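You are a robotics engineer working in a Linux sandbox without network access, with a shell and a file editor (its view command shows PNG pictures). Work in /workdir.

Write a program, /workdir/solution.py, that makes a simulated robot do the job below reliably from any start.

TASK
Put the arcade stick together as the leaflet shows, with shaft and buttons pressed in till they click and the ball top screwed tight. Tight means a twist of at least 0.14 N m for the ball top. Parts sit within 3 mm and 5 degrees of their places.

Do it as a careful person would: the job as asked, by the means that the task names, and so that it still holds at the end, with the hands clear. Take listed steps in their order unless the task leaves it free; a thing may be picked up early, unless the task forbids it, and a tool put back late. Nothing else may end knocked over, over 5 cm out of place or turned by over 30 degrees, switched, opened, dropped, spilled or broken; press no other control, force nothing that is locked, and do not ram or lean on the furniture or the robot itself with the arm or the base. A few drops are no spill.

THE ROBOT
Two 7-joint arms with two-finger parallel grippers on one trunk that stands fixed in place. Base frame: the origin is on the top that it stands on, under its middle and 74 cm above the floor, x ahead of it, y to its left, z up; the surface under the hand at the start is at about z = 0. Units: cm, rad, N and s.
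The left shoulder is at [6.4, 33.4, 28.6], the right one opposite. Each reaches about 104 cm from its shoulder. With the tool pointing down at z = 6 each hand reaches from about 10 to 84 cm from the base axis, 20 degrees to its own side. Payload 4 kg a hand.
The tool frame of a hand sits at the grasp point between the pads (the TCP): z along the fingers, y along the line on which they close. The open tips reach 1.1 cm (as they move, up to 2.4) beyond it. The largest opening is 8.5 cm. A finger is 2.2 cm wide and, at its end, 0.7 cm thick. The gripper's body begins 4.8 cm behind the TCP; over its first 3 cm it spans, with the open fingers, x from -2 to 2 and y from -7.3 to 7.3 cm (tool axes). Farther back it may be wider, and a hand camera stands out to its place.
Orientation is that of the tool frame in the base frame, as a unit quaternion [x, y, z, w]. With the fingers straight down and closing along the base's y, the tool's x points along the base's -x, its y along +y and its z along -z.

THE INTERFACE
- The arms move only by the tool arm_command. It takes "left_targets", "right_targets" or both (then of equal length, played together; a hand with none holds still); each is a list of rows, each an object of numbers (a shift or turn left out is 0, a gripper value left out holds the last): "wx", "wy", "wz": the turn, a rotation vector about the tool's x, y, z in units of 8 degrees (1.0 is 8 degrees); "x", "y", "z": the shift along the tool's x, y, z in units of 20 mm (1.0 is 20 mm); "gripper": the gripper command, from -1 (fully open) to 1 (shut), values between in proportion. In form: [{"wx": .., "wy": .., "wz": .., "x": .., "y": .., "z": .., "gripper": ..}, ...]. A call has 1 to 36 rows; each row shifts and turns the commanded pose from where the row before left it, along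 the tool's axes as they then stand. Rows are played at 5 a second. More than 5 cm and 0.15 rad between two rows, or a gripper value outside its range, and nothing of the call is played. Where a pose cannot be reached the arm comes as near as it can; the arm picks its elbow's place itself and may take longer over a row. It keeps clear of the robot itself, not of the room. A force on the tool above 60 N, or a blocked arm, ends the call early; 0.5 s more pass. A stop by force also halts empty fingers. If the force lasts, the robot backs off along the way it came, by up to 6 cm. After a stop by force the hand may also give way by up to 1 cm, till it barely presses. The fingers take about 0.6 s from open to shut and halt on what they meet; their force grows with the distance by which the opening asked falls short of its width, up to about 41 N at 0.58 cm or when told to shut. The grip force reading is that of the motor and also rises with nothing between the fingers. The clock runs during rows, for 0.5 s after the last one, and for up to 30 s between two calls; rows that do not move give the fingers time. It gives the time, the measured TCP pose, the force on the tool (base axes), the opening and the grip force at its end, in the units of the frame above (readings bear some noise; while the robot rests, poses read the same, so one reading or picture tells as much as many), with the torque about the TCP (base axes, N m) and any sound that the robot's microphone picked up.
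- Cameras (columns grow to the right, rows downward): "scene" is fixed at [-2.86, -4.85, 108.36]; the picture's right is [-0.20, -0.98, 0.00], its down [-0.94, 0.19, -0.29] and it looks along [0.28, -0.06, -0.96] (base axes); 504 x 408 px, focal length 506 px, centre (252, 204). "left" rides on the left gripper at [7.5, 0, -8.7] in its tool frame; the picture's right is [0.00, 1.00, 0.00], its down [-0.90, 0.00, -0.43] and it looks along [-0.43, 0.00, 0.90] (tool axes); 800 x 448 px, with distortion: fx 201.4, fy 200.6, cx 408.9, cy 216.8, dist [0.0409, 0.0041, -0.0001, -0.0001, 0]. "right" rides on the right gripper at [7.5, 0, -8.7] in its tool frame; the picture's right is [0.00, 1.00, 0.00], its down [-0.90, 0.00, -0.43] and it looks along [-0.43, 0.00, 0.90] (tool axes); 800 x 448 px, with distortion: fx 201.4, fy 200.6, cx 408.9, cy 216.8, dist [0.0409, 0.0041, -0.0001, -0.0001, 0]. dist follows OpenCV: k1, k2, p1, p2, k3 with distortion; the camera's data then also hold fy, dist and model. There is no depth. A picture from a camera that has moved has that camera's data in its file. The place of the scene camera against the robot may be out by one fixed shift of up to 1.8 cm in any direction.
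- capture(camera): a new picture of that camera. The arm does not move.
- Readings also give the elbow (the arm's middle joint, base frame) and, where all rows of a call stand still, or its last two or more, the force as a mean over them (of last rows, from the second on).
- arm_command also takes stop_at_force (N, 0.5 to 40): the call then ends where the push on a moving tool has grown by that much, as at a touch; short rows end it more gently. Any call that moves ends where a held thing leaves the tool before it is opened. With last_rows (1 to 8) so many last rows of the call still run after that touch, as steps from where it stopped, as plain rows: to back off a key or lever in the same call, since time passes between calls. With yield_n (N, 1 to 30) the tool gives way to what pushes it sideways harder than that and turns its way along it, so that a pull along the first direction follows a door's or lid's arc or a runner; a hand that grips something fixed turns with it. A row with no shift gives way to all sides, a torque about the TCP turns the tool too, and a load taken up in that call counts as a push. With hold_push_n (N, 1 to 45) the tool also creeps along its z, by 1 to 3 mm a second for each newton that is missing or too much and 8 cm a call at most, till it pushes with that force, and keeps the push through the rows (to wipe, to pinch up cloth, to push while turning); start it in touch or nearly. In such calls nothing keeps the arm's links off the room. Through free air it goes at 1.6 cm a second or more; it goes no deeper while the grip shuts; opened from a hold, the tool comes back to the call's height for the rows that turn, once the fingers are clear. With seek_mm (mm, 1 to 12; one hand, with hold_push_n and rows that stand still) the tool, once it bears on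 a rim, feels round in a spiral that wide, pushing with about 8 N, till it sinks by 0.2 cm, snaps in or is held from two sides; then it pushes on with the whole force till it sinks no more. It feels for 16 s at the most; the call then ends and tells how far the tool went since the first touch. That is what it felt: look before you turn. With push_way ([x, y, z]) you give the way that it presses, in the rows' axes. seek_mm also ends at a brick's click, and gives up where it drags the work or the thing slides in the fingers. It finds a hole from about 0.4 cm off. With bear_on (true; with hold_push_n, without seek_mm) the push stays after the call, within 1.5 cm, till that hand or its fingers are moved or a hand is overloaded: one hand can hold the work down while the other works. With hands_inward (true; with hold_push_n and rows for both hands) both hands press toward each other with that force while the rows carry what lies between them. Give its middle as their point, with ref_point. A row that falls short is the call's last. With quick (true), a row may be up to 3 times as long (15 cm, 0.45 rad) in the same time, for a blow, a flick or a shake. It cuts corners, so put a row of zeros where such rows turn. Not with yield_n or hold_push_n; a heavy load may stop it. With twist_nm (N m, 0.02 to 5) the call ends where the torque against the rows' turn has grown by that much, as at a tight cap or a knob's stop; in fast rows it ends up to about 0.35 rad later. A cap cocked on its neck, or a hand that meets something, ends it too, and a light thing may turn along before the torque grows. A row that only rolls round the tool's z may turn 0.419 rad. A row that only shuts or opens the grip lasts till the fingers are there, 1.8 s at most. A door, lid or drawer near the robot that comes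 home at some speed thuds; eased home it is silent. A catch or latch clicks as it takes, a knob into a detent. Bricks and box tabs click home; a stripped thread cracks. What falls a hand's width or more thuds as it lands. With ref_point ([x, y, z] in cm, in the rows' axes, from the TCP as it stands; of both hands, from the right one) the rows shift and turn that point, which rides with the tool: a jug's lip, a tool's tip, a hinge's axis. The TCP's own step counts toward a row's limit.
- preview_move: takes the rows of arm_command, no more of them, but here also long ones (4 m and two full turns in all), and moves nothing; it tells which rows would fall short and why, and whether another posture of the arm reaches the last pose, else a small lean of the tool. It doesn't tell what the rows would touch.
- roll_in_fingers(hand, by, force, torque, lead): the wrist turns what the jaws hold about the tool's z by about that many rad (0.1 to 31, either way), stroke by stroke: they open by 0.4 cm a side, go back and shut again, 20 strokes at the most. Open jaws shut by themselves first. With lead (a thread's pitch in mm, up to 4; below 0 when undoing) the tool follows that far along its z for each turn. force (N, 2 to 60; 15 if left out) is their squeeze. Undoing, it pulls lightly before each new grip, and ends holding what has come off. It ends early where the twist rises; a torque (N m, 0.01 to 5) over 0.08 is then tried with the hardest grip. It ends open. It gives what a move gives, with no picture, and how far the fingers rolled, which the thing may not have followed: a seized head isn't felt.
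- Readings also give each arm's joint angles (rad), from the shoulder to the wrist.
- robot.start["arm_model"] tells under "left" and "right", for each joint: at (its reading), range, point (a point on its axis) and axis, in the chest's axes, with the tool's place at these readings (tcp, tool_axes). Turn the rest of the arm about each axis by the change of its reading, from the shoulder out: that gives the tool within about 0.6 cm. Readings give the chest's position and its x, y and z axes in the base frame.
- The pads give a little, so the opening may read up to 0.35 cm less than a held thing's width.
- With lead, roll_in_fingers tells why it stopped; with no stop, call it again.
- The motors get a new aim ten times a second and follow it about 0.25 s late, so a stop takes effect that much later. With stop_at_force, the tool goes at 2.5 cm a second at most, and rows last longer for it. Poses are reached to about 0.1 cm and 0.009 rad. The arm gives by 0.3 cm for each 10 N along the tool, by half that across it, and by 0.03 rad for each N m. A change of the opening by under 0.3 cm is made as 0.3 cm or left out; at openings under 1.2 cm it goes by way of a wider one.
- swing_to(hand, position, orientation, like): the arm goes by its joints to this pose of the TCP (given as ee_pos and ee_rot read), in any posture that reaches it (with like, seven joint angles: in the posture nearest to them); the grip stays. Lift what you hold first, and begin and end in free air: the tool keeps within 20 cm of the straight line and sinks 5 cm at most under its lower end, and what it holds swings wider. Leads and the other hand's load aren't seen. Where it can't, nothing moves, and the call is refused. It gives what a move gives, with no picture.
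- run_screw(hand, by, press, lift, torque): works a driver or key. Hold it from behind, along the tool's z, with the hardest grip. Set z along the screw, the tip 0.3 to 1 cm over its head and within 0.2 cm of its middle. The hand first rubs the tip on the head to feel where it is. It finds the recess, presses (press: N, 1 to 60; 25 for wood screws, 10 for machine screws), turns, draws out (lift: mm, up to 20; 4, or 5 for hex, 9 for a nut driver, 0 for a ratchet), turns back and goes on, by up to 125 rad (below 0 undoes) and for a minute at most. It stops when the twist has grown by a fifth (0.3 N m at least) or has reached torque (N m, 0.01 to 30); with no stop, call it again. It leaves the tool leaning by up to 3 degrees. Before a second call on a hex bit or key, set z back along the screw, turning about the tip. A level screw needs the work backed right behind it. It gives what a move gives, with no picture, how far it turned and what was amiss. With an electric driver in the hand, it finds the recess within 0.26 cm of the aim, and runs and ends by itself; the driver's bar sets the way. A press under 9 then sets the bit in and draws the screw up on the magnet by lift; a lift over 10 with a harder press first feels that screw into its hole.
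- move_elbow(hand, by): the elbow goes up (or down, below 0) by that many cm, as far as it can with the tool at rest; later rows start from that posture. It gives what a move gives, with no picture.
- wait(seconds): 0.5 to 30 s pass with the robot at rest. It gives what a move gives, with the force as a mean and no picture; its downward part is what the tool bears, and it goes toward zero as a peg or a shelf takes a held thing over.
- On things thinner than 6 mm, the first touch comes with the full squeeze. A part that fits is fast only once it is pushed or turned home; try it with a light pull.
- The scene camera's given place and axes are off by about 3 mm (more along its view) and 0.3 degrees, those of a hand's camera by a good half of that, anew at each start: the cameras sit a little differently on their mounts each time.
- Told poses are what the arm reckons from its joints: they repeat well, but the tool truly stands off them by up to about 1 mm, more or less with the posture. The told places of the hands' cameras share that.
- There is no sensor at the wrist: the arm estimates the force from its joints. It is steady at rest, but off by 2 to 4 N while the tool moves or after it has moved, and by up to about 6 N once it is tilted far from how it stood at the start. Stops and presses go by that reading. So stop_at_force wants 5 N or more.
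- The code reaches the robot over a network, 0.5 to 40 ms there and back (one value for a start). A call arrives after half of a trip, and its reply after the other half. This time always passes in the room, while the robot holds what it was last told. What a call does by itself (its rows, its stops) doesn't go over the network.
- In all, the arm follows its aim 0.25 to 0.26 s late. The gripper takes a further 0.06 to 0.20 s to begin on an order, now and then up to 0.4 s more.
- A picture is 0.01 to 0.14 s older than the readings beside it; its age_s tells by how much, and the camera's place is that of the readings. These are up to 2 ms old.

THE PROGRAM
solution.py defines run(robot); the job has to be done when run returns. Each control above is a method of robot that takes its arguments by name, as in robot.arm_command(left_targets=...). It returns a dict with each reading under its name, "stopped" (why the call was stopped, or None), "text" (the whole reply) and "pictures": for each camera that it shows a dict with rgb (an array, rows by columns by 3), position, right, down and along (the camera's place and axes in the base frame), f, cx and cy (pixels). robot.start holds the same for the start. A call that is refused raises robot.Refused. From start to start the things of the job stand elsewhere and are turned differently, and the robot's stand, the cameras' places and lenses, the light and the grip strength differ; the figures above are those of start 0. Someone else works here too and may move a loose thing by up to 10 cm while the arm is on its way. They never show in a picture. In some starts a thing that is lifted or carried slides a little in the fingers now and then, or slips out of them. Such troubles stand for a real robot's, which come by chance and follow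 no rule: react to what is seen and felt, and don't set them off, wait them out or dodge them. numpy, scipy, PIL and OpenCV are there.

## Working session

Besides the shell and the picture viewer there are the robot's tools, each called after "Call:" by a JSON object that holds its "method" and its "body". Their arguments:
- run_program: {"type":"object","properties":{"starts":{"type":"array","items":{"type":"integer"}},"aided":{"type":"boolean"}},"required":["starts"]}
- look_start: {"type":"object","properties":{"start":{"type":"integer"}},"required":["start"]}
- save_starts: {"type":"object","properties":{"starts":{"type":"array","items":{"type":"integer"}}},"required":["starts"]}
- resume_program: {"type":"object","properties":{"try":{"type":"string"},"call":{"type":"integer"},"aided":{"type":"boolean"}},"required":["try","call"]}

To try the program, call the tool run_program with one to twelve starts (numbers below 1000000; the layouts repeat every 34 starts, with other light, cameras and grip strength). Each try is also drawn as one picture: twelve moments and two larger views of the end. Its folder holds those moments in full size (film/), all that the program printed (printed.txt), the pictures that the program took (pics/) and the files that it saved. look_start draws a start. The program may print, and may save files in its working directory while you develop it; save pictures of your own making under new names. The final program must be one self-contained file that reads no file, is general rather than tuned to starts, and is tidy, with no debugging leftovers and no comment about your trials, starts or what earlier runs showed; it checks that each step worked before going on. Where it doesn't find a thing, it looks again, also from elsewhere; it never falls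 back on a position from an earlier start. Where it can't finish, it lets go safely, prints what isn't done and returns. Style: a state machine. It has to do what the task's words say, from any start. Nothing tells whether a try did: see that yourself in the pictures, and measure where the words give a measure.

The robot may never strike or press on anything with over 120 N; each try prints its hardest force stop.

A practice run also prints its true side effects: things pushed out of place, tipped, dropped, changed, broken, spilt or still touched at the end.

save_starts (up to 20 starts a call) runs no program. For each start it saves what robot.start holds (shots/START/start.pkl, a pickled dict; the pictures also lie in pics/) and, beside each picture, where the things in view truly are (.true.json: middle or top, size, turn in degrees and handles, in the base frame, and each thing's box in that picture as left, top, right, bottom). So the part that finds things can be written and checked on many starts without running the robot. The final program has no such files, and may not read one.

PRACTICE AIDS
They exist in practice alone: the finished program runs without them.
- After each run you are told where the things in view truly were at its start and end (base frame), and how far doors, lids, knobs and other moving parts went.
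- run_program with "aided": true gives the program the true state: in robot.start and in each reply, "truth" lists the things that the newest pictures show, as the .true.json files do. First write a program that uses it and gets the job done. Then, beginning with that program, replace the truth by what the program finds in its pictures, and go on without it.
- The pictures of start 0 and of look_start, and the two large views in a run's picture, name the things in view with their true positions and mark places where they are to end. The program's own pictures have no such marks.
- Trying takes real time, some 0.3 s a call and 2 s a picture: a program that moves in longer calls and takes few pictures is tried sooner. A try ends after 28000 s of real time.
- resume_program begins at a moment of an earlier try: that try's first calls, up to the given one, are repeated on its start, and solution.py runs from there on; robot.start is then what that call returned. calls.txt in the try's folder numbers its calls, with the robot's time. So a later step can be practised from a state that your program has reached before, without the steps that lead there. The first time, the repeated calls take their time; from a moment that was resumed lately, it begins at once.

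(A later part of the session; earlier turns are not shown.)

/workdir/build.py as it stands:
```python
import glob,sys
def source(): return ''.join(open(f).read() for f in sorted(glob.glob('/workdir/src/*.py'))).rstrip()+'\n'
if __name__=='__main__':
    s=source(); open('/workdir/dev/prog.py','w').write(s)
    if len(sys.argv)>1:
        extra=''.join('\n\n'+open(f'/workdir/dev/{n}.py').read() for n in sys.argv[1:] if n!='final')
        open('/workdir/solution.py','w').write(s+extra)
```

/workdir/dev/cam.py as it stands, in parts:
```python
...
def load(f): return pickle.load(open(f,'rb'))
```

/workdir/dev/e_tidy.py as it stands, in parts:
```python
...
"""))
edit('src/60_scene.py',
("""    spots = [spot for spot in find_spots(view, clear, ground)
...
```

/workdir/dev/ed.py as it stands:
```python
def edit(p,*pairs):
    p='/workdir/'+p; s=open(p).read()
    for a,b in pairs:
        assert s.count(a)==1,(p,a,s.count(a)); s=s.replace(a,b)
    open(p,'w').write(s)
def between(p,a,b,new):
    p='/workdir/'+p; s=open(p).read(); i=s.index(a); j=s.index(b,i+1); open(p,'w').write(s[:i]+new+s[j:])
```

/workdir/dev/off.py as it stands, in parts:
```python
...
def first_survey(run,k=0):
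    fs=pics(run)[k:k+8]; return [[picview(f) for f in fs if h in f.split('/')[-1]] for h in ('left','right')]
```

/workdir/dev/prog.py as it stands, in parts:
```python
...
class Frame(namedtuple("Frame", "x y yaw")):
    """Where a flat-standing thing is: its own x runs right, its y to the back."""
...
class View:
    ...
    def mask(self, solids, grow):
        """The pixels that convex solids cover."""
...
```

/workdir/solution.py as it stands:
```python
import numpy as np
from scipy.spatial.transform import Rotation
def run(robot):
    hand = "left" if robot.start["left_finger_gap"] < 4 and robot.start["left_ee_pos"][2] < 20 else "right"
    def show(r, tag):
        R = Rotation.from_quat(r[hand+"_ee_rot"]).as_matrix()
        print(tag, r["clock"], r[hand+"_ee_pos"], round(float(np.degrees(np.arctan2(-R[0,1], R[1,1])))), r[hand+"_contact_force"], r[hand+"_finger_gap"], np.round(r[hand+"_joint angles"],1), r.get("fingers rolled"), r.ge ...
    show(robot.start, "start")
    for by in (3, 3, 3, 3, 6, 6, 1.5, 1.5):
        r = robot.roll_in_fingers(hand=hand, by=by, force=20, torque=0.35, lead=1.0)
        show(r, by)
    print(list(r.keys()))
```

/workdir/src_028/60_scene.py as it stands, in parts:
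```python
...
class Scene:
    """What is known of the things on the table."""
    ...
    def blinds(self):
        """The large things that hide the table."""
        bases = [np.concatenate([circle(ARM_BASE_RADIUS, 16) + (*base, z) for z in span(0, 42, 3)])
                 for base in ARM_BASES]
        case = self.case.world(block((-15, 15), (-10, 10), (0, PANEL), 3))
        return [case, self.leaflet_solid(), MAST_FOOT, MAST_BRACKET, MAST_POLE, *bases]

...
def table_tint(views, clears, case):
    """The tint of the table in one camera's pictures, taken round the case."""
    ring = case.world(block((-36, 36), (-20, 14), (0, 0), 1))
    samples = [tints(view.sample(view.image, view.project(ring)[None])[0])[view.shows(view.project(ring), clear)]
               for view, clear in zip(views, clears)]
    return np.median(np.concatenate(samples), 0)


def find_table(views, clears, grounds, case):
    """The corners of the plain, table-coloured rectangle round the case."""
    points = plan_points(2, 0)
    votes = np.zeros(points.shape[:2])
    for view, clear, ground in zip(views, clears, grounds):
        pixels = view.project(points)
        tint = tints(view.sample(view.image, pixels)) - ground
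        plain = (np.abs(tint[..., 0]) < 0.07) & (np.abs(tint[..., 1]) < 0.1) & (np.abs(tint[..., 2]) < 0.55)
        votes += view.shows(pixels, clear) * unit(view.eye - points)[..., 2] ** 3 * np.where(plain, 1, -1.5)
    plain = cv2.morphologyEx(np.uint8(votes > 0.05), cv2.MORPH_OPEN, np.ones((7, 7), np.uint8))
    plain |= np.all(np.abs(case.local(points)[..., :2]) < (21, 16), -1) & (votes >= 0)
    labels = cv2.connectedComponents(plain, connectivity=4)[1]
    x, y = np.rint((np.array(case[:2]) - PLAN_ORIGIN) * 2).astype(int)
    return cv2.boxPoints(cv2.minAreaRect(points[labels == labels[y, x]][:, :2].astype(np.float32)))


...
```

```bash
cd /workdir/dev; cat > e_d.py <<'EOF'
from ed import edit
edit('src/60_scene.py',
("""        plain = (np.abs(tint[..., 0]) < 0.07) & (np.abs(tint[..., 1]) < 0.1) & (np.abs(tint[..., 2]) < 0.55)
""","""        glare = max(ground[2] - 5.22, 0)    # where the table nearly burns out, its tint is less even
        plain = np.all(np.abs(tint) < (0.07 + 0.45 * glare, 0.1 + 0.35 * glare, 0.55), -1)
"""))
EOF
python e_d.py
cat > t59.py <<'EOF'
from off import *
S=pickle.load(open('surv.pkl','rb'))
def regain(v,g):
    im=np.minimum(v.rgb*g,255)
    v.image=cv2.GaussianBlur(np.float32(im),(0,0),0.7)
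out=[]
for run,d in list(S.items())[int(sys.argv[1])::2]:
    vs=first_survey(run); every=vs[0]+vs[1]; sc=Scene(); sc.case=Frame(*d['case']); sc.leaflet=Frame(*d['leaflet'])
    clears=[[v.clear&~v.mask(sc.blinds(),2) for v in some] for some in vs]; row=[]
    for targets in ((0,0),(215,215),(230,230),(245,245),(245,0),(0,245)):
        for some,rgb,t in zip(vs,d['rgb'],targets):
            for v in some: regain(v,t/rgb[1] if t else 1)
        t=[table_tint(some,c,sc.case) for some,c in zip(vs,clears)]
        table=find_table(every,sum(clears,[]),[g for g in t for _ in range(4)],sc.case)
        row.append(cv2.contourArea(table)/cv2.contourArea(d['table']))
    out.append(row)
pickle.dump(out,open(f'/tmp/b{sys.argv[1]}.pkl','wb'))
EOF
cat > t59.sh <<'EOF'
(python t59.py 0 & python t59.py 1; wait); python - <<'EOG'
import pickle,numpy as np
np.set_printoptions(precision=2,suppress=True,linewidth=170)
r=np.array(pickle.load(open('/tmp/b0.pkl','rb'))+pickle.load(open('/tmp/b1.pkl','rb')))
for k in range(r.shape[1]): print(k,np.sort(r[:,k])[:8],np.sort(r[:,k])[-8:])
EOG
EOF
bash t59.sh
```

```text
0 [1. 1. 1. 1. 1. 1. 1. 1.] [1. 1. 1. 1. 1. 1. 1. 1.]
1 [0.82 0.83 1.   1.   1.   1.   1.   1.  ] [1.01 1.01 1.01 1.01 1.01 1.01 1.01 1.01]
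2 [0.83 1.   1.   1.   1.   1.   1.   1.  ] [1.01 1.01 1.01 1.01 1.01 1.01 1.01 1.01]
3 [0.83 0.83 0.95 0.99 1.   1.   1.   1.  ] [1.04 1.05 1.06 1.1  1.14 1.14 1.14 1.22]
4 [0.83 0.83 0.95 0.99 1.   1.   1.   1.  ] [1.01 1.01 1.01 1.01 1.01 1.01 1.01 1.01]
5 [0.99 1.   1.   1.   1.   1.   1.   1.  ] [1.04 1.05 1.06 1.1  1.14 1.14 1.14 1.22]
```

```bash
cd /workdir/dev; python - <<'EOF'
import pickle,cv2,numpy as np
S=pickle.load(open('surv.pkl','rb'))
print(sorted((round(cv2.contourArea(d['table'])),r[4:]) for r,d in S.items())[:4],sorted((round(cv2.contourArea(d['table'])),r[4:]) for r,d in S.items())[-8:])
EOF
(python t58.py 0 20 > /tmp/h0.txt & python t58.py 1 20 > /tmp/h1.txt; wait); cat /tmp/h0.txt /tmp/h1.txt | grep -v "hot ok" | sed 's/| dim.*//'; grep -n "roll" mock.py
```

```text
[(9361, 'start105'), (9361, 'start32'), (9401, 'start118'), (9401, 'start122')] [(9560, 'start100'), (9560, 'start108'), (9560, 'start116'), (9560, 'start2'), (9560, 'start26'), (9560, 'start27'), (9598, 'start55'), (9602, 'start53')]
027_start109 n14 | hot lost[('redlar', 1.4)] extra[('bladus', 0.4), ('blasma', 0.4)] tab0.95 
026_start99 n15 | hot lost[('blasle', 0.9)] extra[] tab1.00 
026_start75 n14 | hot lost[('bladus', 1.2), ('metsha', 0.4)] extra[('metsha', 0.2)] tab0.83 
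027_start110 n14 | hot lost[('blular', 1.6), ('metsha', 0.4)] extra[('metsha', 0.1)] tab1.22 
026_start98 n14 | hot lost[] extra[('blasle', 0.5)] tab1.00 
69:    def roll_in_fingers(s,hand,**k):
```

```bash
cd /workdir/dev; sed -n 66,76p mock.py; cd ..; python build.py wrap; cd dev; (python mock.py 0 19 13 > /tmp/m0.txt & python mock.py 0 7 22 > /tmp/m1.txt; wait); cat /tmp/m0.txt /tmp/m1.txt; grep -n "^SKIP_TO\|^DROP\|^STOP_AFTER\|^RESUME" ../solution.py
```

```text
    def preview_move(s,**k): return dict(text='')
    def wait(s,seconds): return s.reply()
    def move_elbow(s,hand,by): return s.reply()
    def roll_in_fingers(s,hand,**k):
        p=s.held[hand]
        if p is not None and p.in_base(s.pose[hand]).axis[2]<.995: s.pose[hand]=s.pose[hand]; return s.reply()
        if p is not None: s.grip(hand,4.3); s.pose[hand]=raised(s.pose[hand],-.6)
        return s.reply(stopped='the twist at the wrist rose to the torque asked for')
    def capture(s,camera):
        P=s.pose[camera]; s.cam=camera; R=P.R@np.array([[0,1,0],[-.9,0,-.43],[-.43,0,.9]]).T
        return s.reply(pictures={camera:dict(rgb=np.zeros((56,100,3),np.uint8),f=25,cx=50,cy=28,position=P.p+P.R@(7.5,0,-8.7),right=R[:,0],down=R[:,1],along=R[:,2])})
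19 OK  14 t378 strain 0.99 cpu 24 [] 0sur 2set 
13 OK  14 t412 strain 0.95 cpu 27 [] 0sur 13set 13set 
7 OK  14 t392 strain 0.99 cpu 22 [] 0sur 5set 
22 OK  14 t433 strain 1.00 cpu 22 [] 0sur 6set 8set 11set 13set 
2139:RESUME = None
2141:STOP_AFTER = 99
2142:SKIP_TO = 0
2143:DROP = 0
```

Call:
{"method": "run_program", "body": {"starts": [114,121,126,127,128,129,130,131,132,133,134,135], "aided": true}}

```text
start 114: the program ran to its end; ended at 687 s after 372 calls; force stops 0; side effects: none; picture: runs/031_start114/film.png
truly, at the start (base frame, cm): shaft sleeve middle [25.2, 17.1, 1.9], turned -133.0 degrees; dust collar middle [41.4, 20.0, 1.6], turned -58.0 degrees; large arcade button middle [36.7, -40.2, 1.4], turned -161.0 degrees; large arcade button middle [48.8, -50.6, 1.4], turned -52.0 degrees; large arcade button middle [47.1, -40.8, 1.4], turned -150.0 degrees; large arcade button middle [28.2, -39.4, 1.4], turned 116.0 degrees; large arcade button middle [29.5, -32.9, 1.4], turned -18.0 degrees; large arcade button middle [36.0, -55.7, 1.4], turned 109.0 degrees; large arcade button middle [16.2, -48.4, 1.4], turned -148.0 degrees; large arcade button middle [35.5, -29.6, 1.4], turned 107.0 degrees; small arcade button middle [47.2, 2.8, 1.4], turned -123.0 degrees; small arcade button middle [20.4, 18.7, 1.4], turned -170.0 degrees; lever shaft middle [51.4, 26.6, 4.5], turned 69.0 degrees; ball top middle [31.7, 19.8, 1.7], turned -126.0 degrees; leaflet middle [62.4, -14.5, 13.3], turned -91.0 degrees; arcade stick case middle [33.5, -8.6, 2.9], turned -90.0 degrees
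truly, at the end (base frame, cm): shaft sleeve middle [32.3, 0.6, 7.7], turned -145.0 degrees; dust collar middle [32.3, 0.6, 6.4], turned -59.0 degrees; large arcade button middle [29.9, -15.6, 5.2], turned -117.0 degrees; large arcade button middle [34.1, -11.5, 5.2], turned 57.0 degrees; large arcade button middle [34.1, -15.6, 5.2], turned -102.0 degrees; large arcade button middle [33.4, -19.7, 5.2], turned 168.0 degrees; large arcade button middle [28.5, -7.4, 5.2], turned -35.0 degrees; large arcade button middle [29.9, -11.5, 5.2], turned -178.0 degrees; large arcade button middle [32.7, -7.4, 5.2], turned -41.0 degrees; large arcade button middle [29.2, -19.7, 5.2], turned 137.0 degrees; small arcade button middle [40.3, -15.4, 5.2], turned -98.0 degrees; small arcade button middle [40.3, -19.4, 5.2], turned 117.0 degrees; lever shaft middle [32.3, 0.6, 7.1], turned -43.0 degrees; ball top middle [32.3, 0.6, 11.4], turned 96.0 degrees; peg board middle [46.6, 22.6, 1.3], turned -111.0 degrees; leaflet middle [62.4, -14.5, 13.3], turned -91.0 degrees
The arcade stick is put together.
fitted 14 sim 687 real 2663 0sur 8cho 8ins 8aim

start 121: the program ran to its end; ended at 705 s after 386 calls; force stops 0; side effects: none; picture: runs/031_start121/film.png
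truly, at the start (base frame, cm): shaft sleeve middle [47.4, -6.6, 1.9], turned -6.0 degrees; dust collar middle [31.1, 31.3, 0.6], turned 126.0 degrees; large arcade button middle [31.1, -40.7, 1.4], turned -80.0 degrees; large arcade button middle [42.0, -41.5, 1.4], turned -180.0 degrees; large arcade button middle [16.8, -56.2, 1.4], turned -72.0 degrees; large arcade button middle [20.9, -38.1, 1.4], turned 17.0 degrees; large arcade button middle [14.9, -22.6, 1.4], turned 146.0 degrees; large arcade button middle [46.1, -59.4, 1.4], turned 64.0 degrees; large arcade button middle [47.2, -35.4, 1.4], turned -172.0 degrees; large arcade button middle [31.4, -52.5, 1.4], turned -166.0 degrees; small arcade button middle [21.9, 4.7, 1.4], turned -94.0 degrees; small arcade button middle [18.5, 19.6, 1.4], turned 122.0 degrees; lever shaft middle [43.5, 20.4, 4.5], turned 95.0 degrees; ball top middle [30.7, 11.1, 1.7], turned 84.0 degrees; leaflet middle [62.5, -11.3, 13.3], turned -92.0 degrees; peg board middle [41.0, 14.7, 1.3], turned -85.0 degrees
truly, at the end (base frame, cm): shaft sleeve middle [32.2, -4.4, 7.7], turned 40.0 degrees; dust collar middle [32.2, -4.4, 6.4], turned 81.0 degrees; large arcade button middle [29.9, -20.6, 5.2], turned -11.0 degrees; large arcade button middle [34.1, -16.5, 5.2], turned -130.0 degrees; large arcade button middle [28.5, -12.4, 5.2], turned -41.0 degrees; large arcade button middle [33.4, -24.7, 5.2], turned 71.0 degrees; large arcade button middle [34.1, -20.6, 5.2], turned 132.0 degrees; large arcade button middle [29.9, -16.5, 5.2], turned 140.0 degrees; large arcade button middle [32.7, -12.4, 5.2], turned -131.0 degrees; large arcade button middle [29.2, -24.7, 5.2], turned -106.0 degrees; small arcade button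 middle [40.3, -20.4, 5.2], turned -139.0 degrees; small arcade button middle [40.3, -24.4, 5.2], turned 64.0 degrees; ball top middle [32.3, -4.4, 11.4], turned -19.0 degrees; leaflet middle [62.5, -11.3, 13.3], turned -92.0 degrees; peg board middle [41.0, 14.7, 1.3], turned -85.0 degrees; arcade stick case middle [33.5, -13.6, 2.9], turned -90.0 degrees
The arcade stick is put together.
fitted 14 sim 705 real 2823 0sur 4rec 4cho 4ins 5set 8cho 8ins 8aim

start 126: the program ran to its end; ended at 746 s after 412 calls; force stops 0; side effects: none; picture: runs/031_start126/film.png
truly, at the start (base frame, cm): shaft sleeve middle [14.4, 9.5, 1.9], turned 96.0 degrees; large arcade button middle [14.4, -19.4, 1.4], turned -148.0 degrees; large arcade button middle [24.2, -29.4, 1.4], turned 4.0 degrees; large arcade button middle [33.8, -32.7, 1.4], turned -101.0 degrees; large arcade button middle [15.9, -50.3, 1.4], turned -44.0 degrees; large arcade button middle [20.9, -39.3, 1.4], turned -129.0 degrees; large arcade button middle [50.2, -37.8, 1.4], turned -4.0 degrees; large arcade button middle [4.6, -42.9, 1.4], turned -55.0 degrees; large arcade button middle [29.1, -45.5, 1.4], turned 175.0 degrees; small arcade button middle [13.7, 16.7, 1.4], turned 88.0 degrees; small arcade button middle [40.8, 20.4, 1.4], turned 123.0 degrees; lever shaft middle [32.0, 29.2, 4.5], turned 101.0 degrees; ball top middle [42.9, -4.6, 1.7], turned 30.0 degrees; leaflet middle [57.4, -8.6, 13.3], turned -90.0 degrees; arcade stick case middle [28.5, -8.6, 2.9], turned -90.0 degrees
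truly, at the end (base frame, cm): shaft sleeve middle [27.3, 0.6, 7.7], turned 84.0 degrees; dust collar middle [27.3, 0.6, 6.4], turned 149.0 degrees; large arcade button middle [24.9, -15.6, 5.2], turned -131.0 degrees; large arcade button middle [24.2, -19.7, 5.2], turned 4.0 degrees; large arcade button middle [23.5, -7.4, 5.2], turned -13.0 degrees; large arcade button middle [24.9, -11.5, 5.2], turned 10.0 degrees; large arcade button middle [29.1, -15.6, 5.2], turned -48.0 degrees; large arcade button middle [28.4, -19.7, 5.2], turned -34.0 degrees; large arcade button middle [27.7, -7.4, 5.2], turned 79.0 degrees; large arcade button middle [29.1, -11.5, 5.2], turned -63.0 degrees; small arcade button middle [35.3, -15.4, 5.2], turned 43.0 degrees; small arcade button middle [35.3, -19.4, 5.2], turned 64.0 degrees; lever shaft middle [27.3, 0.6, 7.1], turned -39.0 degrees; ball top middle [27.3, 0.6, 11.4], turned -155.0 degrees; peg board middle [30.0, 23.3, 1.3], turned -79.0 degrees; leaflet middle [57.4, -8.6, 13.3], turned -90.0 degrees
The arcade stick is put together.
fitted 14 sim 746 real 2681 0sur 2set 4set 8cho 8ins 8aim 9cho 9ins 9cho 9ins 9aim

start 127: the program ran to its end; ended at 960 s after 551 calls; force stops 0; side effects: none; picture: runs/031_start127/film.png
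truly, at the start (base frame, cm): shaft sleeve middle [42.3, 15.7, 1.9], turned 26.0 degrees; dust collar middle [24.5, 23.0, 1.6], turned 64.0 degrees; large arcade button middle [48.9, -15.8, 1.4], turned 21.0 degrees; large arcade button middle [47.0, -24.4, 1.4], turned -39.0 degrees; large arcade button middle [19.8, -22.0, 1.4], turned 84.0 degrees; large arcade button middle [54.5, -37.4, 1.4], turned 5.0 degrees; large arcade button middle [25.6, -43.5, 1.4], turned 172.0 degrees; large arcade button middle [23.4, -29.6, 1.4], turned -59.0 degrees; large arcade button middle [39.9, -35.6, 1.4], turned -179.0 degrees; small arcade button middle [42.4, 24.1, 1.4], turned 75.0 degrees; small arcade button middle [33.5, 38.8, 1.4], turned -116.0 degrees; lever shaft middle [32.5, 30.8, 4.5], turned 86.0 degrees; ball top middle [47.4, 9.1, 1.7], turned 75.0 degrees; arcade stick case middle [33.5, -3.6, 2.9], turned -90.0 degrees; leaflet middle [62.7, -9.0, 13.3], turned -89.0 degrees; peg board middle [29.1, 25.5, 1.3], turned -94.0 degrees
truly, at the end (base frame, cm): shaft sleeve middle [32.3, 5.7, 7.7], turned 23.0 degrees; dust collar middle [32.3, 5.6, 6.4], turned 52.0 degrees; large arcade button middle [32.7, -2.3, 5.2], turned 57.0 degrees; large arcade button middle [34.1, -6.4, 5.2], turned -27.0 degrees; large arcade button middle [34.1, -10.5, 5.2], turned -36.0 degrees; large arcade button middle [29.9, -6.4, 5.2], turned 41.0 degrees; large arcade button middle [28.5, -2.3, 5.2], turned 64.0 degrees; large arcade button middle [33.4, -14.6, 5.2], turned -130.0 degrees; large arcade button middle [29.9, -10.5, 5.2], turned -54.0 degrees; large arcade button middle [29.2, -14.6, 5.2], turned -134.0 degrees; small arcade button middle [40.3,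 -10.3, 5.2], turned -23.0 degrees; small arcade button middle [40.3, -14.3, 5.2], turned 117.0 degrees; lever shaft middle [32.3, 5.7, 7.1], turned -75.0 degrees; ball top middle [32.3, 5.7, 11.4], turned -145.0 degrees; peg board middle [29.0, 25.5, 1.3], turned -93.0 degrees; leaflet middle [62.7, -9.0, 13.3], turned -89.0 degrees
The arcade stick is put together.
fitted 14 sim 960 real 3638 0sur 0los 0see 0cho 0ins 0cho 0ins 0cho 0sur 0cho 0ins 0aim 0gra 0car 1aim 2cho 2ins 2aim 2set 2cho 2ins 2aim 5ali 5ins 5ali 5ins 13car 13ali 13ins 13thr 13car 13ali 13ins 13thr 13car 13set 13car 13set 13car 13set 13car 13set 13car

start 128: the program ran to its end; ended at 738 s after 417 calls; force stops 0; side effects: none; picture: runs/031_start128/film.png
truly, at the start (base frame, cm): shaft sleeve middle [14.1, 19.7, 1.9], turned -155.0 degrees; dust collar middle [21.9, 41.4, 0.6], turned -27.0 degrees; large arcade button middle [13.2, -22.3, 1.4], turned -7.0 degrees; large arcade button middle [21.0, -31.6, 1.4], turned 118.0 degrees; large arcade button middle [40.6, -29.0, 1.4], turned -127.0 degrees; large arcade button middle [9.1, -3.9, 1.4], turned 73.0 degrees; large arcade button middle [34.9, -18.0, 1.4], turned 128.0 degrees; large arcade button middle [8.5, -13.1, 1.4], turned -17.0 degrees; large arcade button middle [32.8, -31.7, 1.4], turned 125.0 degrees; large arcade button middle [32.9, -40.3, 1.4], turned -120.0 degrees; small arcade button middle [6.4, 24.9, 1.4], turned 50.0 degrees; small arcade button middle [32.8, 40.4, 1.4], turned -113.0 degrees; lever shaft middle [31.8, 33.4, 4.5], turned 100.0 degrees; ball top middle [40.6, 29.0, 1.7], turned -16.0 degrees; leaflet middle [54.2, 1.3, 13.3], turned -88.0 degrees; arcade stick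 case middle [28.5, 1.4, 2.9], turned -90.0 degrees
truly, at the end (base frame, cm): shaft sleeve middle [27.3, 10.6, 7.7], turned -171.0 degrees; dust collar middle [27.3, 10.6, 6.4], turned -98.0 degrees; large arcade button middle [27.7, 2.6, 5.2], turned -82.0 degrees; large arcade button middle [24.2, -9.7, 5.2], turned 161.0 degrees; large arcade button middle [29.1, -5.6, 5.2], turned -78.0 degrees; large arcade button middle [24.9, -1.5, 5.2], turned 86.0 degrees; large arcade button middle [23.5, 2.6, 5.2], turned -162.0 degrees; large arcade button middle [28.4, -9.7, 5.2], turned 72.0 degrees; large arcade button middle [24.9, -5.6, 5.2], turned 170.0 degrees; large arcade button middle [29.1, -1.5, 5.2], turned 11.0 degrees; small arcade button middle [35.3, -5.4, 5.2], turned 15.0 degrees; small arcade button middle [35.3, -9.4, 5.2], turned 172.0 degrees; ball top middle [27.3, 10.6, 11.4], turned -152.0 degrees; peg board middle [29.8, 27.5, 1.3], turned -80.0 degrees
The arcade stick is put together.
fitted 14 sim 738 real 2861 0sur 0set 2cho 2ins 2aim 2set 2cho 2ins 2aim 9set

start 129: the program ran to its end; ended at 714 s after 394 calls; force stops 0; side effects: none; picture: runs/031_start129/film.png
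truly, at the start (base frame, cm): shaft sleeve middle [31.3, 6.8, 1.9], turned -124.0 degrees; dust collar middle [36.3, 12.5, 1.6], turned 9.0 degrees; large arcade button middle [39.4, -32.9, 1.4], turned 159.0 degrees; large arcade button middle [17.0, -27.2, 1.4], turned 46.0 degrees; large arcade button middle [21.7, -37.0, 1.4], turned -152.0 degrees; large arcade button middle [13.9, -11.2, 1.4], turned -8.0 degrees; large arcade button middle [32.1, -33.7, 1.4], turned 114.0 degrees; large arcade button middle [47.6, -36.2, 1.4], turned -55.0 degrees; large arcade button middle [52.4, -45.1, 1.4], turned -97.0 degrees; large arcade button middle [40.8, -40.8, 1.4], turned -65.0 degrees; small arcade button middle [18.3, 18.5, 1.4], turned -74.0 degrees; small arcade button middle [26.6, 5.3, 1.4], turned 72.0 degrees; lever shaft middle [44.5, 22.8, 4.5], turned 86.0 degrees; ball top middle [17.9, 8.2, 1.7], turned -132.0 degrees; leaflet middle [60.3, -9.7, 13.3], turned -85.0 degrees; arcade stick case middle [33.5, -13.6, 2.9], turned -90.0 degrees
truly, at the end (base frame, cm): shaft sleeve middle [32.3, -4.4, 7.7], turned -143.0 degrees; dust collar middle [32.3, -4.5, 6.4], turned -8.0 degrees; large arcade button middle [32.7, -12.4, 5.2], turned -156.0 degrees; large arcade button middle [29.2, -24.7, 5.2], turned 3.0 degrees; large arcade button middle [34.1, -20.6, 5.2], turned -72.0 degrees; large arcade button middle [33.4, -24.7, 5.2], turned 63.0 degrees; large arcade button middle [28.5, -12.4, 5.2], turned 162.0 degrees; large arcade button middle [29.9, -16.5, 5.2], turned -12.0 degrees; large arcade button middle [29.9, -20.6, 5.2], turned -52.0 degrees; large arcade button middle [34.1, -16.5, 5.2], turned -34.0 degrees; small arcade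 button middle [40.3, -20.4, 5.2], turned -140.0 degrees; small arcade button middle [40.3, -24.4, 5.2], turned 44.0 degrees; lever shaft middle [32.3, -4.4, 7.1], turned -55.0 degrees; ball top middle [32.3, -4.4, 11.4], turned 43.0 degrees; peg board middle [41.1, 17.5, 1.3], turned -94.0 degrees; leaflet middle [60.3, -9.7, 13.3], turned -85.0 degrees
The arcade stick is put together.
fitted 14 sim 714 real 2698 0sur 4set 9set

start 130: the program ran to its end; ended at 791 s after 447 calls; force stops 0; side effects: none; picture: runs/031_start130/film.png
truly, at the start (base frame, cm): shaft sleeve middle [46.5, 28.9, 1.9], turned 140.0 degrees; dust collar middle [10.6, 19.0, 0.6], turned -72.0 degrees; large arcade button middle [47.0, -5.0, 1.4], turned -11.0 degrees; large arcade button middle [13.1, 7.7, 1.4], turned 41.0 degrees; large arcade button middle [57.0, -19.7, 1.4], turned 139.0 degrees; large arcade button middle [38.4, -38.1, 1.4], turned -179.0 degrees; large arcade button middle [8.6, -13.5, 1.4], turned 128.0 degrees; large arcade button middle [23.7, -13.0, 1.4], turned 78.0 degrees; large arcade button middle [41.7, -22.4, 1.4], turned -67.0 degrees; large arcade button middle [18.2, -25.8, 1.4], turned -62.0 degrees; small arcade button middle [46.7, 12.9, 1.4], turned -90.0 degrees; small arcade button middle [20.7, 36.0, 1.4], turned 47.0 degrees; lever shaft middle [33.3, 43.4, 4.5], turned 111.0 degrees; ball top middle [33.3, 31.1, 2.7], turned -101.0 degrees; arcade stick case middle [33.5, 6.4, 2.9], turned -90.0 degrees; peg board middle [32.5, 37.2, 1.3], turned -69.0 degrees
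truly, at the end (base frame, cm): shaft sleeve middle [32.3, 15.6, 7.7], turned 114.0 degrees; dust collar middle [32.3, 15.5, 6.4], turned -102.0 degrees; large arcade button middle [32.7, 7.6, 5.2], turned 33.0 degrees; large arcade button middle [34.1, 3.5, 5.2], turned 80.0 degrees; large arcade button middle [28.5, 7.6, 5.2], turned -177.0 degrees; large arcade button middle [29.9, 3.5, 5.2], turned -102.0 degrees; large arcade button middle [34.1, -0.6, 5.2], turned -127.0 degrees; large arcade button middle [33.4, -4.7, 5.2], turned 95.0 degrees; large arcade button middle [29.9, -0.6, 5.2], turned -33.0 degrees; large arcade button middle [29.2, -4.7, 5.2], turned -48.0 degrees; small arcade button middle [40.3, -0.4, 5.2], turned -44.0 degrees; small arcade button middle [40.3, -4.4, 5.2], turned -27.0 degrees; ball top middle [32.3, 15.6, 11.4], turned -154.0 degrees; peg board middle [32.5, 37.2, 1.3], turned -69.0 degrees; leaflet middle [61.2, 12.2, 13.3], turned -91.0 degrees
The arcade stick is put together.
fitted 14 sim 791 real 3050 0sur 0cho 0sur 0cho 0ins 0aim 1set 3aim 4aim 5cho 5ins 5aim 7sur 7cho 8cho 8ins 8aim 9aim

start 131: the program ran to its end; ended at 701 s after 386 calls; force stops 0; side effects: none; picture: runs/031_start131/film.png
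truly, at the start (base frame, cm): shaft sleeve middle [44.4, 17.6, 2.9], turned 106.0 degrees; dust collar middle [43.5, 23.7, 1.6], turned -42.0 degrees; large arcade button middle [38.8, -32.4, 1.4], turned 177.0 degrees; large arcade button middle [18.5, -21.6, 1.4], turned 155.0 degrees; large arcade button middle [30.3, -43.9, 1.4], turned 133.0 degrees; large arcade button middle [25.0, -25.7, 1.4], turned -156.0 degrees; large arcade button middle [46.2, -22.6, 1.4], turned 150.0 degrees; large arcade button middle [37.2, -23.2, 1.4], turned -154.0 degrees; large arcade button middle [39.8, -39.0, 1.4], turned -96.0 degrees; large arcade button middle [15.9, -38.4, 1.4], turned 126.0 degrees; small arcade button middle [41.1, 37.0, 1.4], turned 49.0 degrees; small arcade button middle [47.7, 6.0, 1.4], turned 123.0 degrees; lever shaft middle [45.6, 29.8, 4.5], turned 91.0 degrees; ball top middle [23.7, 19.1, 1.7], turned 55.0 degrees; leaflet middle [62.4, -3.6, 13.3], turned -90.0 degrees; arcade stick case middle [33.5, -3.6, 2.9], turned -90.0 degrees
truly, at the end (base frame, cm): shaft sleeve middle [32.2, 5.6, 7.7], turned 71.0 degrees; dust collar middle [32.2, 5.6, 6.4], turned -73.0 degrees; large arcade button middle [32.7, -2.4, 5.2], turned -137.0 degrees; large arcade button middle [34.1, -6.5, 5.2], turned -116.0 degrees; large arcade button middle [34.1, -10.6, 5.2], turned -165.0 degrees; large arcade button middle [33.4, -14.7, 5.2], turned -154.0 degrees; large arcade button middle [28.5, -2.4, 5.2], turned 72.0 degrees; large arcade button middle [29.9, -6.5, 5.2], turned -123.0 degrees; large arcade button middle [29.9, -10.6, 5.2], turned -36.0 degrees; large arcade button middle [29.2, -14.7, 5.2], turned -169.0 degrees; small arcade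 button middle [40.3, -10.4, 5.2], turned -11.0 degrees; small arcade button middle [40.3, -14.4, 5.2], turned -163.0 degrees; lever shaft middle [32.3, 5.6, 7.1], turned -41.0 degrees; ball top middle [32.3, 5.6, 11.4], turned -90.0 degrees; peg board middle [42.7, 24.2, 1.3], turned -89.0 degrees
The arcade stick is put together.
fitted 14 sim 701 real 2666 0sur 9set

start 132: the program ran to its end; ended at 758 s after 438 calls; force stops 0; side effects: none; picture: runs/031_start132/film.png
truly, at the start (base frame, cm): shaft sleeve middle [13.5, 12.3, 1.9], turned -101.0 degrees; dust collar middle [33.9, 16.4, 1.6], turned 76.0 degrees; large arcade button middle [43.9, -45.4, 1.4], turned 175.0 degrees; large arcade button middle [44.7, -38.0, 1.4], turned 96.0 degrees; large arcade button middle [20.4, -38.8, 1.4], turned -101.0 degrees; large arcade button middle [13.6, 1.7, 1.4], turned -36.0 degrees; large arcade button middle [11.6, -24.9, 1.4], turned -157.0 degrees; large arcade button middle [45.6, -25.3, 1.4], turned -15.0 degrees; large arcade button middle [27.3, -43.6, 1.4], turned 69.0 degrees; large arcade button middle [11.0, -16.3, 1.4], turned -56.0 degrees; small arcade button middle [23.2, 18.9, 1.4], turned -123.0 degrees; small arcade button middle [56.6, 28.9, 1.4], turned -148.0 degrees; lever shaft middle [37.6, 27.0, 4.5], turned 90.0 degrees; ball top middle [30.0, 38.2, 1.7], turned -164.0 degrees; leaflet middle [61.8, -0.1, 13.3], turned -88.0 degrees; arcade stick case middle [33.5, -3.6, 2.9], turned -90.0 degrees
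truly, at the end (base frame, cm): shaft sleeve middle [32.3, 5.6, 7.7], turned -133.0 degrees; dust collar middle [32.4, 5.6, 6.4], turned 77.0 degrees; large arcade button middle [32.7, -2.4, 5.2], turned -143.0 degrees; large arcade button middle [29.2, -14.7, 5.2], turned 142.0 degrees; large arcade button middle [34.1, -10.6, 5.2], turned -27.0 degrees; large arcade button middle [33.4, -14.7, 5.2], turned -80.0 degrees; large arcade button middle [28.5, -2.4, 5.2], turned 162.0 degrees; large arcade button middle [29.9, -6.5, 5.2], turned -19.0 degrees; large arcade button middle [29.9, -10.6, 5.2], turned 114.0 degrees; large arcade button middle [34.1, -6.5, 5.2], turned 34.0 degrees; small arcade button middle [40.3, -10.4, 5.2], turned -168.0 degrees; small arcade button middle [40.3, -14.4, 5.2], turned -137.0 degrees; ball top middle [32.3, 5.6, 11.4], turned 124.0 degrees; peg board middle [34.6, 21.5, 1.3], turned -90.0 degrees
The arcade stick is put together.
fitted 14 sim 758 real 2782 0sur 0aim 4set 6set 8cho 8ins 8aim 8ali 8ins 8ali 8ins 13set

start 133: the program ran to its end; ended at 767 s after 424 calls; force stops 0; side effects: none; picture: runs/031_start133/film.png
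truly, at the start (base frame, cm): shaft sleeve middle [40.7, 5.1, 1.9], turned 71.0 degrees; dust collar middle [22.4, 9.6, 0.6], turned -79.0 degrees; large arcade button middle [32.4, -45.5, 1.4], turned -75.0 degrees; large arcade button middle [24.6, -40.9, 1.4], turned -109.0 degrees; large arcade button middle [35.5, -38.0, 1.4], turned 16.0 degrees; large arcade button middle [14.5, -41.9, 1.4], turned -115.0 degrees; large arcade button middle [49.0, -17.7, 1.4], turned -112.0 degrees; large arcade button middle [40.0, -44.6, 1.4], turned 5.0 degrees; large arcade button middle [51.6, -53.3, 1.4], turned -159.0 degrees; large arcade button middle [48.6, -30.7, 1.4], turned 29.0 degrees; small arcade button middle [60.0, 10.0, 1.4], turned 113.0 degrees; small arcade button middle [28.0, 22.9, 1.4], turned 54.0 degrees; lever shaft middle [40.3, 23.0, 4.5], turned 93.0 degrees; ball top middle [47.5, -8.2, 1.7], turned -46.0 degrees; peg board middle [37.6, 17.3, 1.3], turned -87.0 degrees; leaflet middle [62.7, -15.7, 13.3], turned -90.0 degrees
truly, at the end (base frame, cm): shaft sleeve middle [32.3, -4.4, 7.7], turned 57.0 degrees; dust collar middle [32.3, -4.4, 6.4], turned -77.0 degrees; large arcade button middle [32.7, -12.4, 5.2], turned -12.0 degrees; large arcade button middle [29.2, -24.7, 5.2], turned -108.0 degrees; large arcade button middle [34.1, -20.6, 5.2], turned 35.0 degrees; large arcade button middle [29.9, -16.5, 5.2], turned -38.0 degrees; large arcade button middle [28.5, -12.4, 5.2], turned -116.0 degrees; large arcade button middle [33.4, -24.7, 5.2], turned 37.0 degrees; large arcade button middle [29.9, -20.6, 5.2], turned -115.0 degrees; large arcade button middle [34.1, -16.5, 5.2], turned -4.0 degrees; small arcade button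 middle [40.3, -20.4, 5.2], turned 72.0 degrees; small arcade button middle [40.3, -24.4, 5.2], turned -5.0 degrees; ball top middle [32.3, -4.4, 11.4], turned -44.0 degrees; leaflet middle [62.7, -15.7, 13.3], turned -90.0 degrees; peg board middle [37.6, 17.3, 1.3], turned -87.0 degrees; arcade stick case middle [33.5, -13.6, 2.9], turned -90.0 degrees
The arcade stick is put together.
fitted 14 sim 768 real 2796 0sur 0aim 0set 0aim 3aim 7set 8cho 8ins 8aim 12rec 12cho 12ins 12cho 12ins 12aim 12gra

start 134: the program ran to its end; ended at 752 s after 409 calls; force stops 0; side effects: none; picture: runs/031_start134/film.png
truly, at the start (base frame, cm): shaft sleeve middle [46.5, -2.3, 1.9], turned -99.0 degrees; dust collar middle [16.0, 20.4, 0.6], turned 161.0 degrees; large arcade button middle [22.2, -27.3, 1.4], turned 30.0 degrees; large arcade button middle [51.6, -42.8, 1.4], turned 91.0 degrees; large arcade button middle [10.0, -21.5, 1.4], turned -138.0 degrees; large arcade button middle [43.3, -45.6, 1.4], turned 160.0 degrees; large arcade button middle [48.8, -14.1, 1.4], turned 18.0 degrees; large arcade button middle [28.0, -45.2, 1.4], turned 19.0 degrees; large arcade button middle [16.8, -18.1, 1.4], turned 20.0 degrees; large arcade button middle [38.9, -30.7, 1.4], turned 57.0 degrees; small arcade button middle [15.3, 13.4, 1.4], turned -15.0 degrees; small arcade button middle [46.5, 33.4, 1.4], turned 101.0 degrees; lever shaft middle [40.2, 29.6, 4.5], turned 93.0 degrees; ball top middle [51.2, 18.1, 1.7], turned 134.0 degrees; leaflet middle [62.4, -8.6, 13.3], turned -90.0 degrees; arcade stick case middle [33.5, -8.6, 2.9], turned -90.0 degrees
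truly, at the end (base frame, cm): dust collar middle [32.3, 0.6, 6.4], turned 148.0 degrees; large arcade button middle [29.9, -15.6, 5.2], turned 42.0 degrees; large arcade button middle [29.2, -19.7, 5.2], turned 137.0 degrees; large arcade button middle [34.1, -15.6, 5.2], turned -122.0 degrees; large arcade button middle [29.9, -11.5, 5.2], turned -141.0 degrees; large arcade button middle [28.5, -7.4, 5.2], turned 35.0 degrees; large arcade button middle [33.4, -19.7, 5.2], turned 77.0 degrees; large arcade button middle [32.7, -7.4, 5.2], turned 32.0 degrees; large arcade button middle [34.1, -11.5, 5.2], turned 71.0 degrees; small arcade button middle [40.3, -15.4, 5.2], turned -56.0 degrees; small arcade button middle [40.3, -19.4, 5.2], turned 106.0 degrees; ball top middle [32.3, 0.6, 11.4], turned -54.0 degrees; peg board middle [37.4, 24.0, 1.3], turned -87.0 degrees; leaflet middle [62.4, -8.6, 13.3], turned -90.0 degrees
The arcade stick is put together.
fitted 14 sim 752 real 2761 0sur 2aim 4set 12cho 12sur 12cho 12ins 12aim

start 135: the program ran to its end; ended at 688 s after 378 calls; force stops 0; side effects: none; picture: runs/031_start135/film.png
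truly, at the start (base frame, cm): shaft sleeve middle [43.7, 42.8, 1.9], turned -101.0 degrees; dust collar middle [52.5, 37.1, 0.6], turned -9.0 degrees; large arcade button middle [38.8, -34.1, 1.4], turned -21.0 degrees; large arcade button middle [26.6, -19.2, 1.4], turned -177.0 degrees; large arcade button middle [52.1, -28.7, 1.4], turned 48.0 degrees; large arcade button middle [47.5, -21.2, 1.4], turned -72.0 degrees; large arcade button middle [13.7, -15.1, 1.4], turned -1.0 degrees; large arcade button middle [38.3, -44.4, 1.4], turned -164.0 degrees; large arcade button middle [20.9, -23.3, 1.4], turned -85.0 degrees; large arcade button middle [47.2, -36.4, 1.4], turned -133.0 degrees; small arcade button middle [17.9, 1.7, 1.4], turned -104.0 degrees; small arcade button middle [31.3, 44.0, 1.4], turned -157.0 degrees; lever shaft middle [41.7, 35.2, 4.5], turned 96.0 degrees; ball top middle [33.7, 34.0, 2.7], turned -126.0 degrees; leaflet middle [58.7, 5.7, 13.3], turned -95.0 degrees; arcade stick case middle [33.5, 1.4, 2.9], turned -90.0 degrees
truly, at the end (base frame, cm): shaft sleeve middle [32.3, 10.6, 7.7], turned -162.0 degrees; dust collar middle [32.3, 10.6, 6.4], turned -53.0 degrees; large arcade button middle [29.9, -5.6, 5.2], turned 27.0 degrees; large arcade button middle [29.2, -9.7, 5.2], turned -179.0 degrees; large arcade button middle [28.5, 2.6, 5.2], turned 154.0 degrees; large arcade button middle [29.9, -1.5, 5.2], turned -41.0 degrees; large arcade button middle [34.1, -5.6, 5.2], turned 78.0 degrees; large arcade button middle [33.4, -9.7, 5.2], turned -170.0 degrees; large arcade button middle [32.7, 2.6, 5.2], turned -56.0 degrees; large arcade button middle [34.1, -1.5, 5.2], turned -101.0 degrees; small arcade button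 middle [40.3, -5.4, 5.2], turned -96.0 degrees; small arcade button middle [40.3, -9.4, 5.2], turned 162.0 degrees; ball top middle [32.3, 10.6, 11.4], turned 98.0 degrees; peg board middle [39.3, 29.4, 1.3], turned -84.0 degrees
The arcade stick is put together.
fitted 14 sim 688 real 2619 0sur 4ali 4ins 8cho 8ins 8aim
```

```bash
cd /workdir/runs; for d in 031_*; do echo -n "$d z:"; awk '/^SCREW/{f=1} f&&/ roll /{print}' $d/log.txt | sed -E 's/.*p\[ *[-0-9.]+ +[-0-9.]+ +([0-9.]+) *\].*fingers rolled: ([0-9.]+)(.*)/\1\/\2\3/; s/ \| strokes: [0-9]+//; s/ \| stopped: the twist.*/T/; s/\/6\.[0-9]+//' | tr '\n' ' ' | cut -c1-170; echo; done
```

```text
031_start114 z:13.48 12.87 12.85 12.89 12.77 12.85 12.66/0.192T 12.7/0.035T 

031_start121 z:13.03 12.48 12.47 12.47 12.48 12.45 12.72/0.663T 12.62/0.035T 

031_start126 z:12.98 12.44 12.46 12.43 12.56 12.57 12.59/0.716T 12.61/0.035T 

031_start127 z:13.04 12.5 12.43 12.49 12.45 12.35 12.65/1.326T 12.65/0.035T 

031_start128 z:13.11 12.53 12.48 12.41 12.49 12.42 12.51/0.733T 12.53/0.14T 

031_start129 z:13.07 12.39 12.59 12.52 12.44 12.42 12.58/0.716T 12.6/0.14T 

031_start130 z:13.08 12.46 12.37 12.56 12.5 12.43 12.65/0.733T 12.67/0.035T 

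031_start131 z:13.04 12.41 12.6 12.56 12.55 12.47 12.56/0.471T 12.54/0.035T 

031_start132 z:13.08 12.47 12.39 12.42 12.46 12.46 12.45/0.838T 12.47/0.035T 

031_start133 z:13.14 12.42 12.5 12.48 12.41 12.5 12.52/0.646T 12.53/0.035T 

031_start134 z:13.01 12.44 12.45 12.4 12.55 12.58 12.63/1.03T 12.65/0.14T 

031_start135 z:13.05 12.52 12.47 12.45 12.39 12.59 12.56/0.663T 12.58/0.035T 
```

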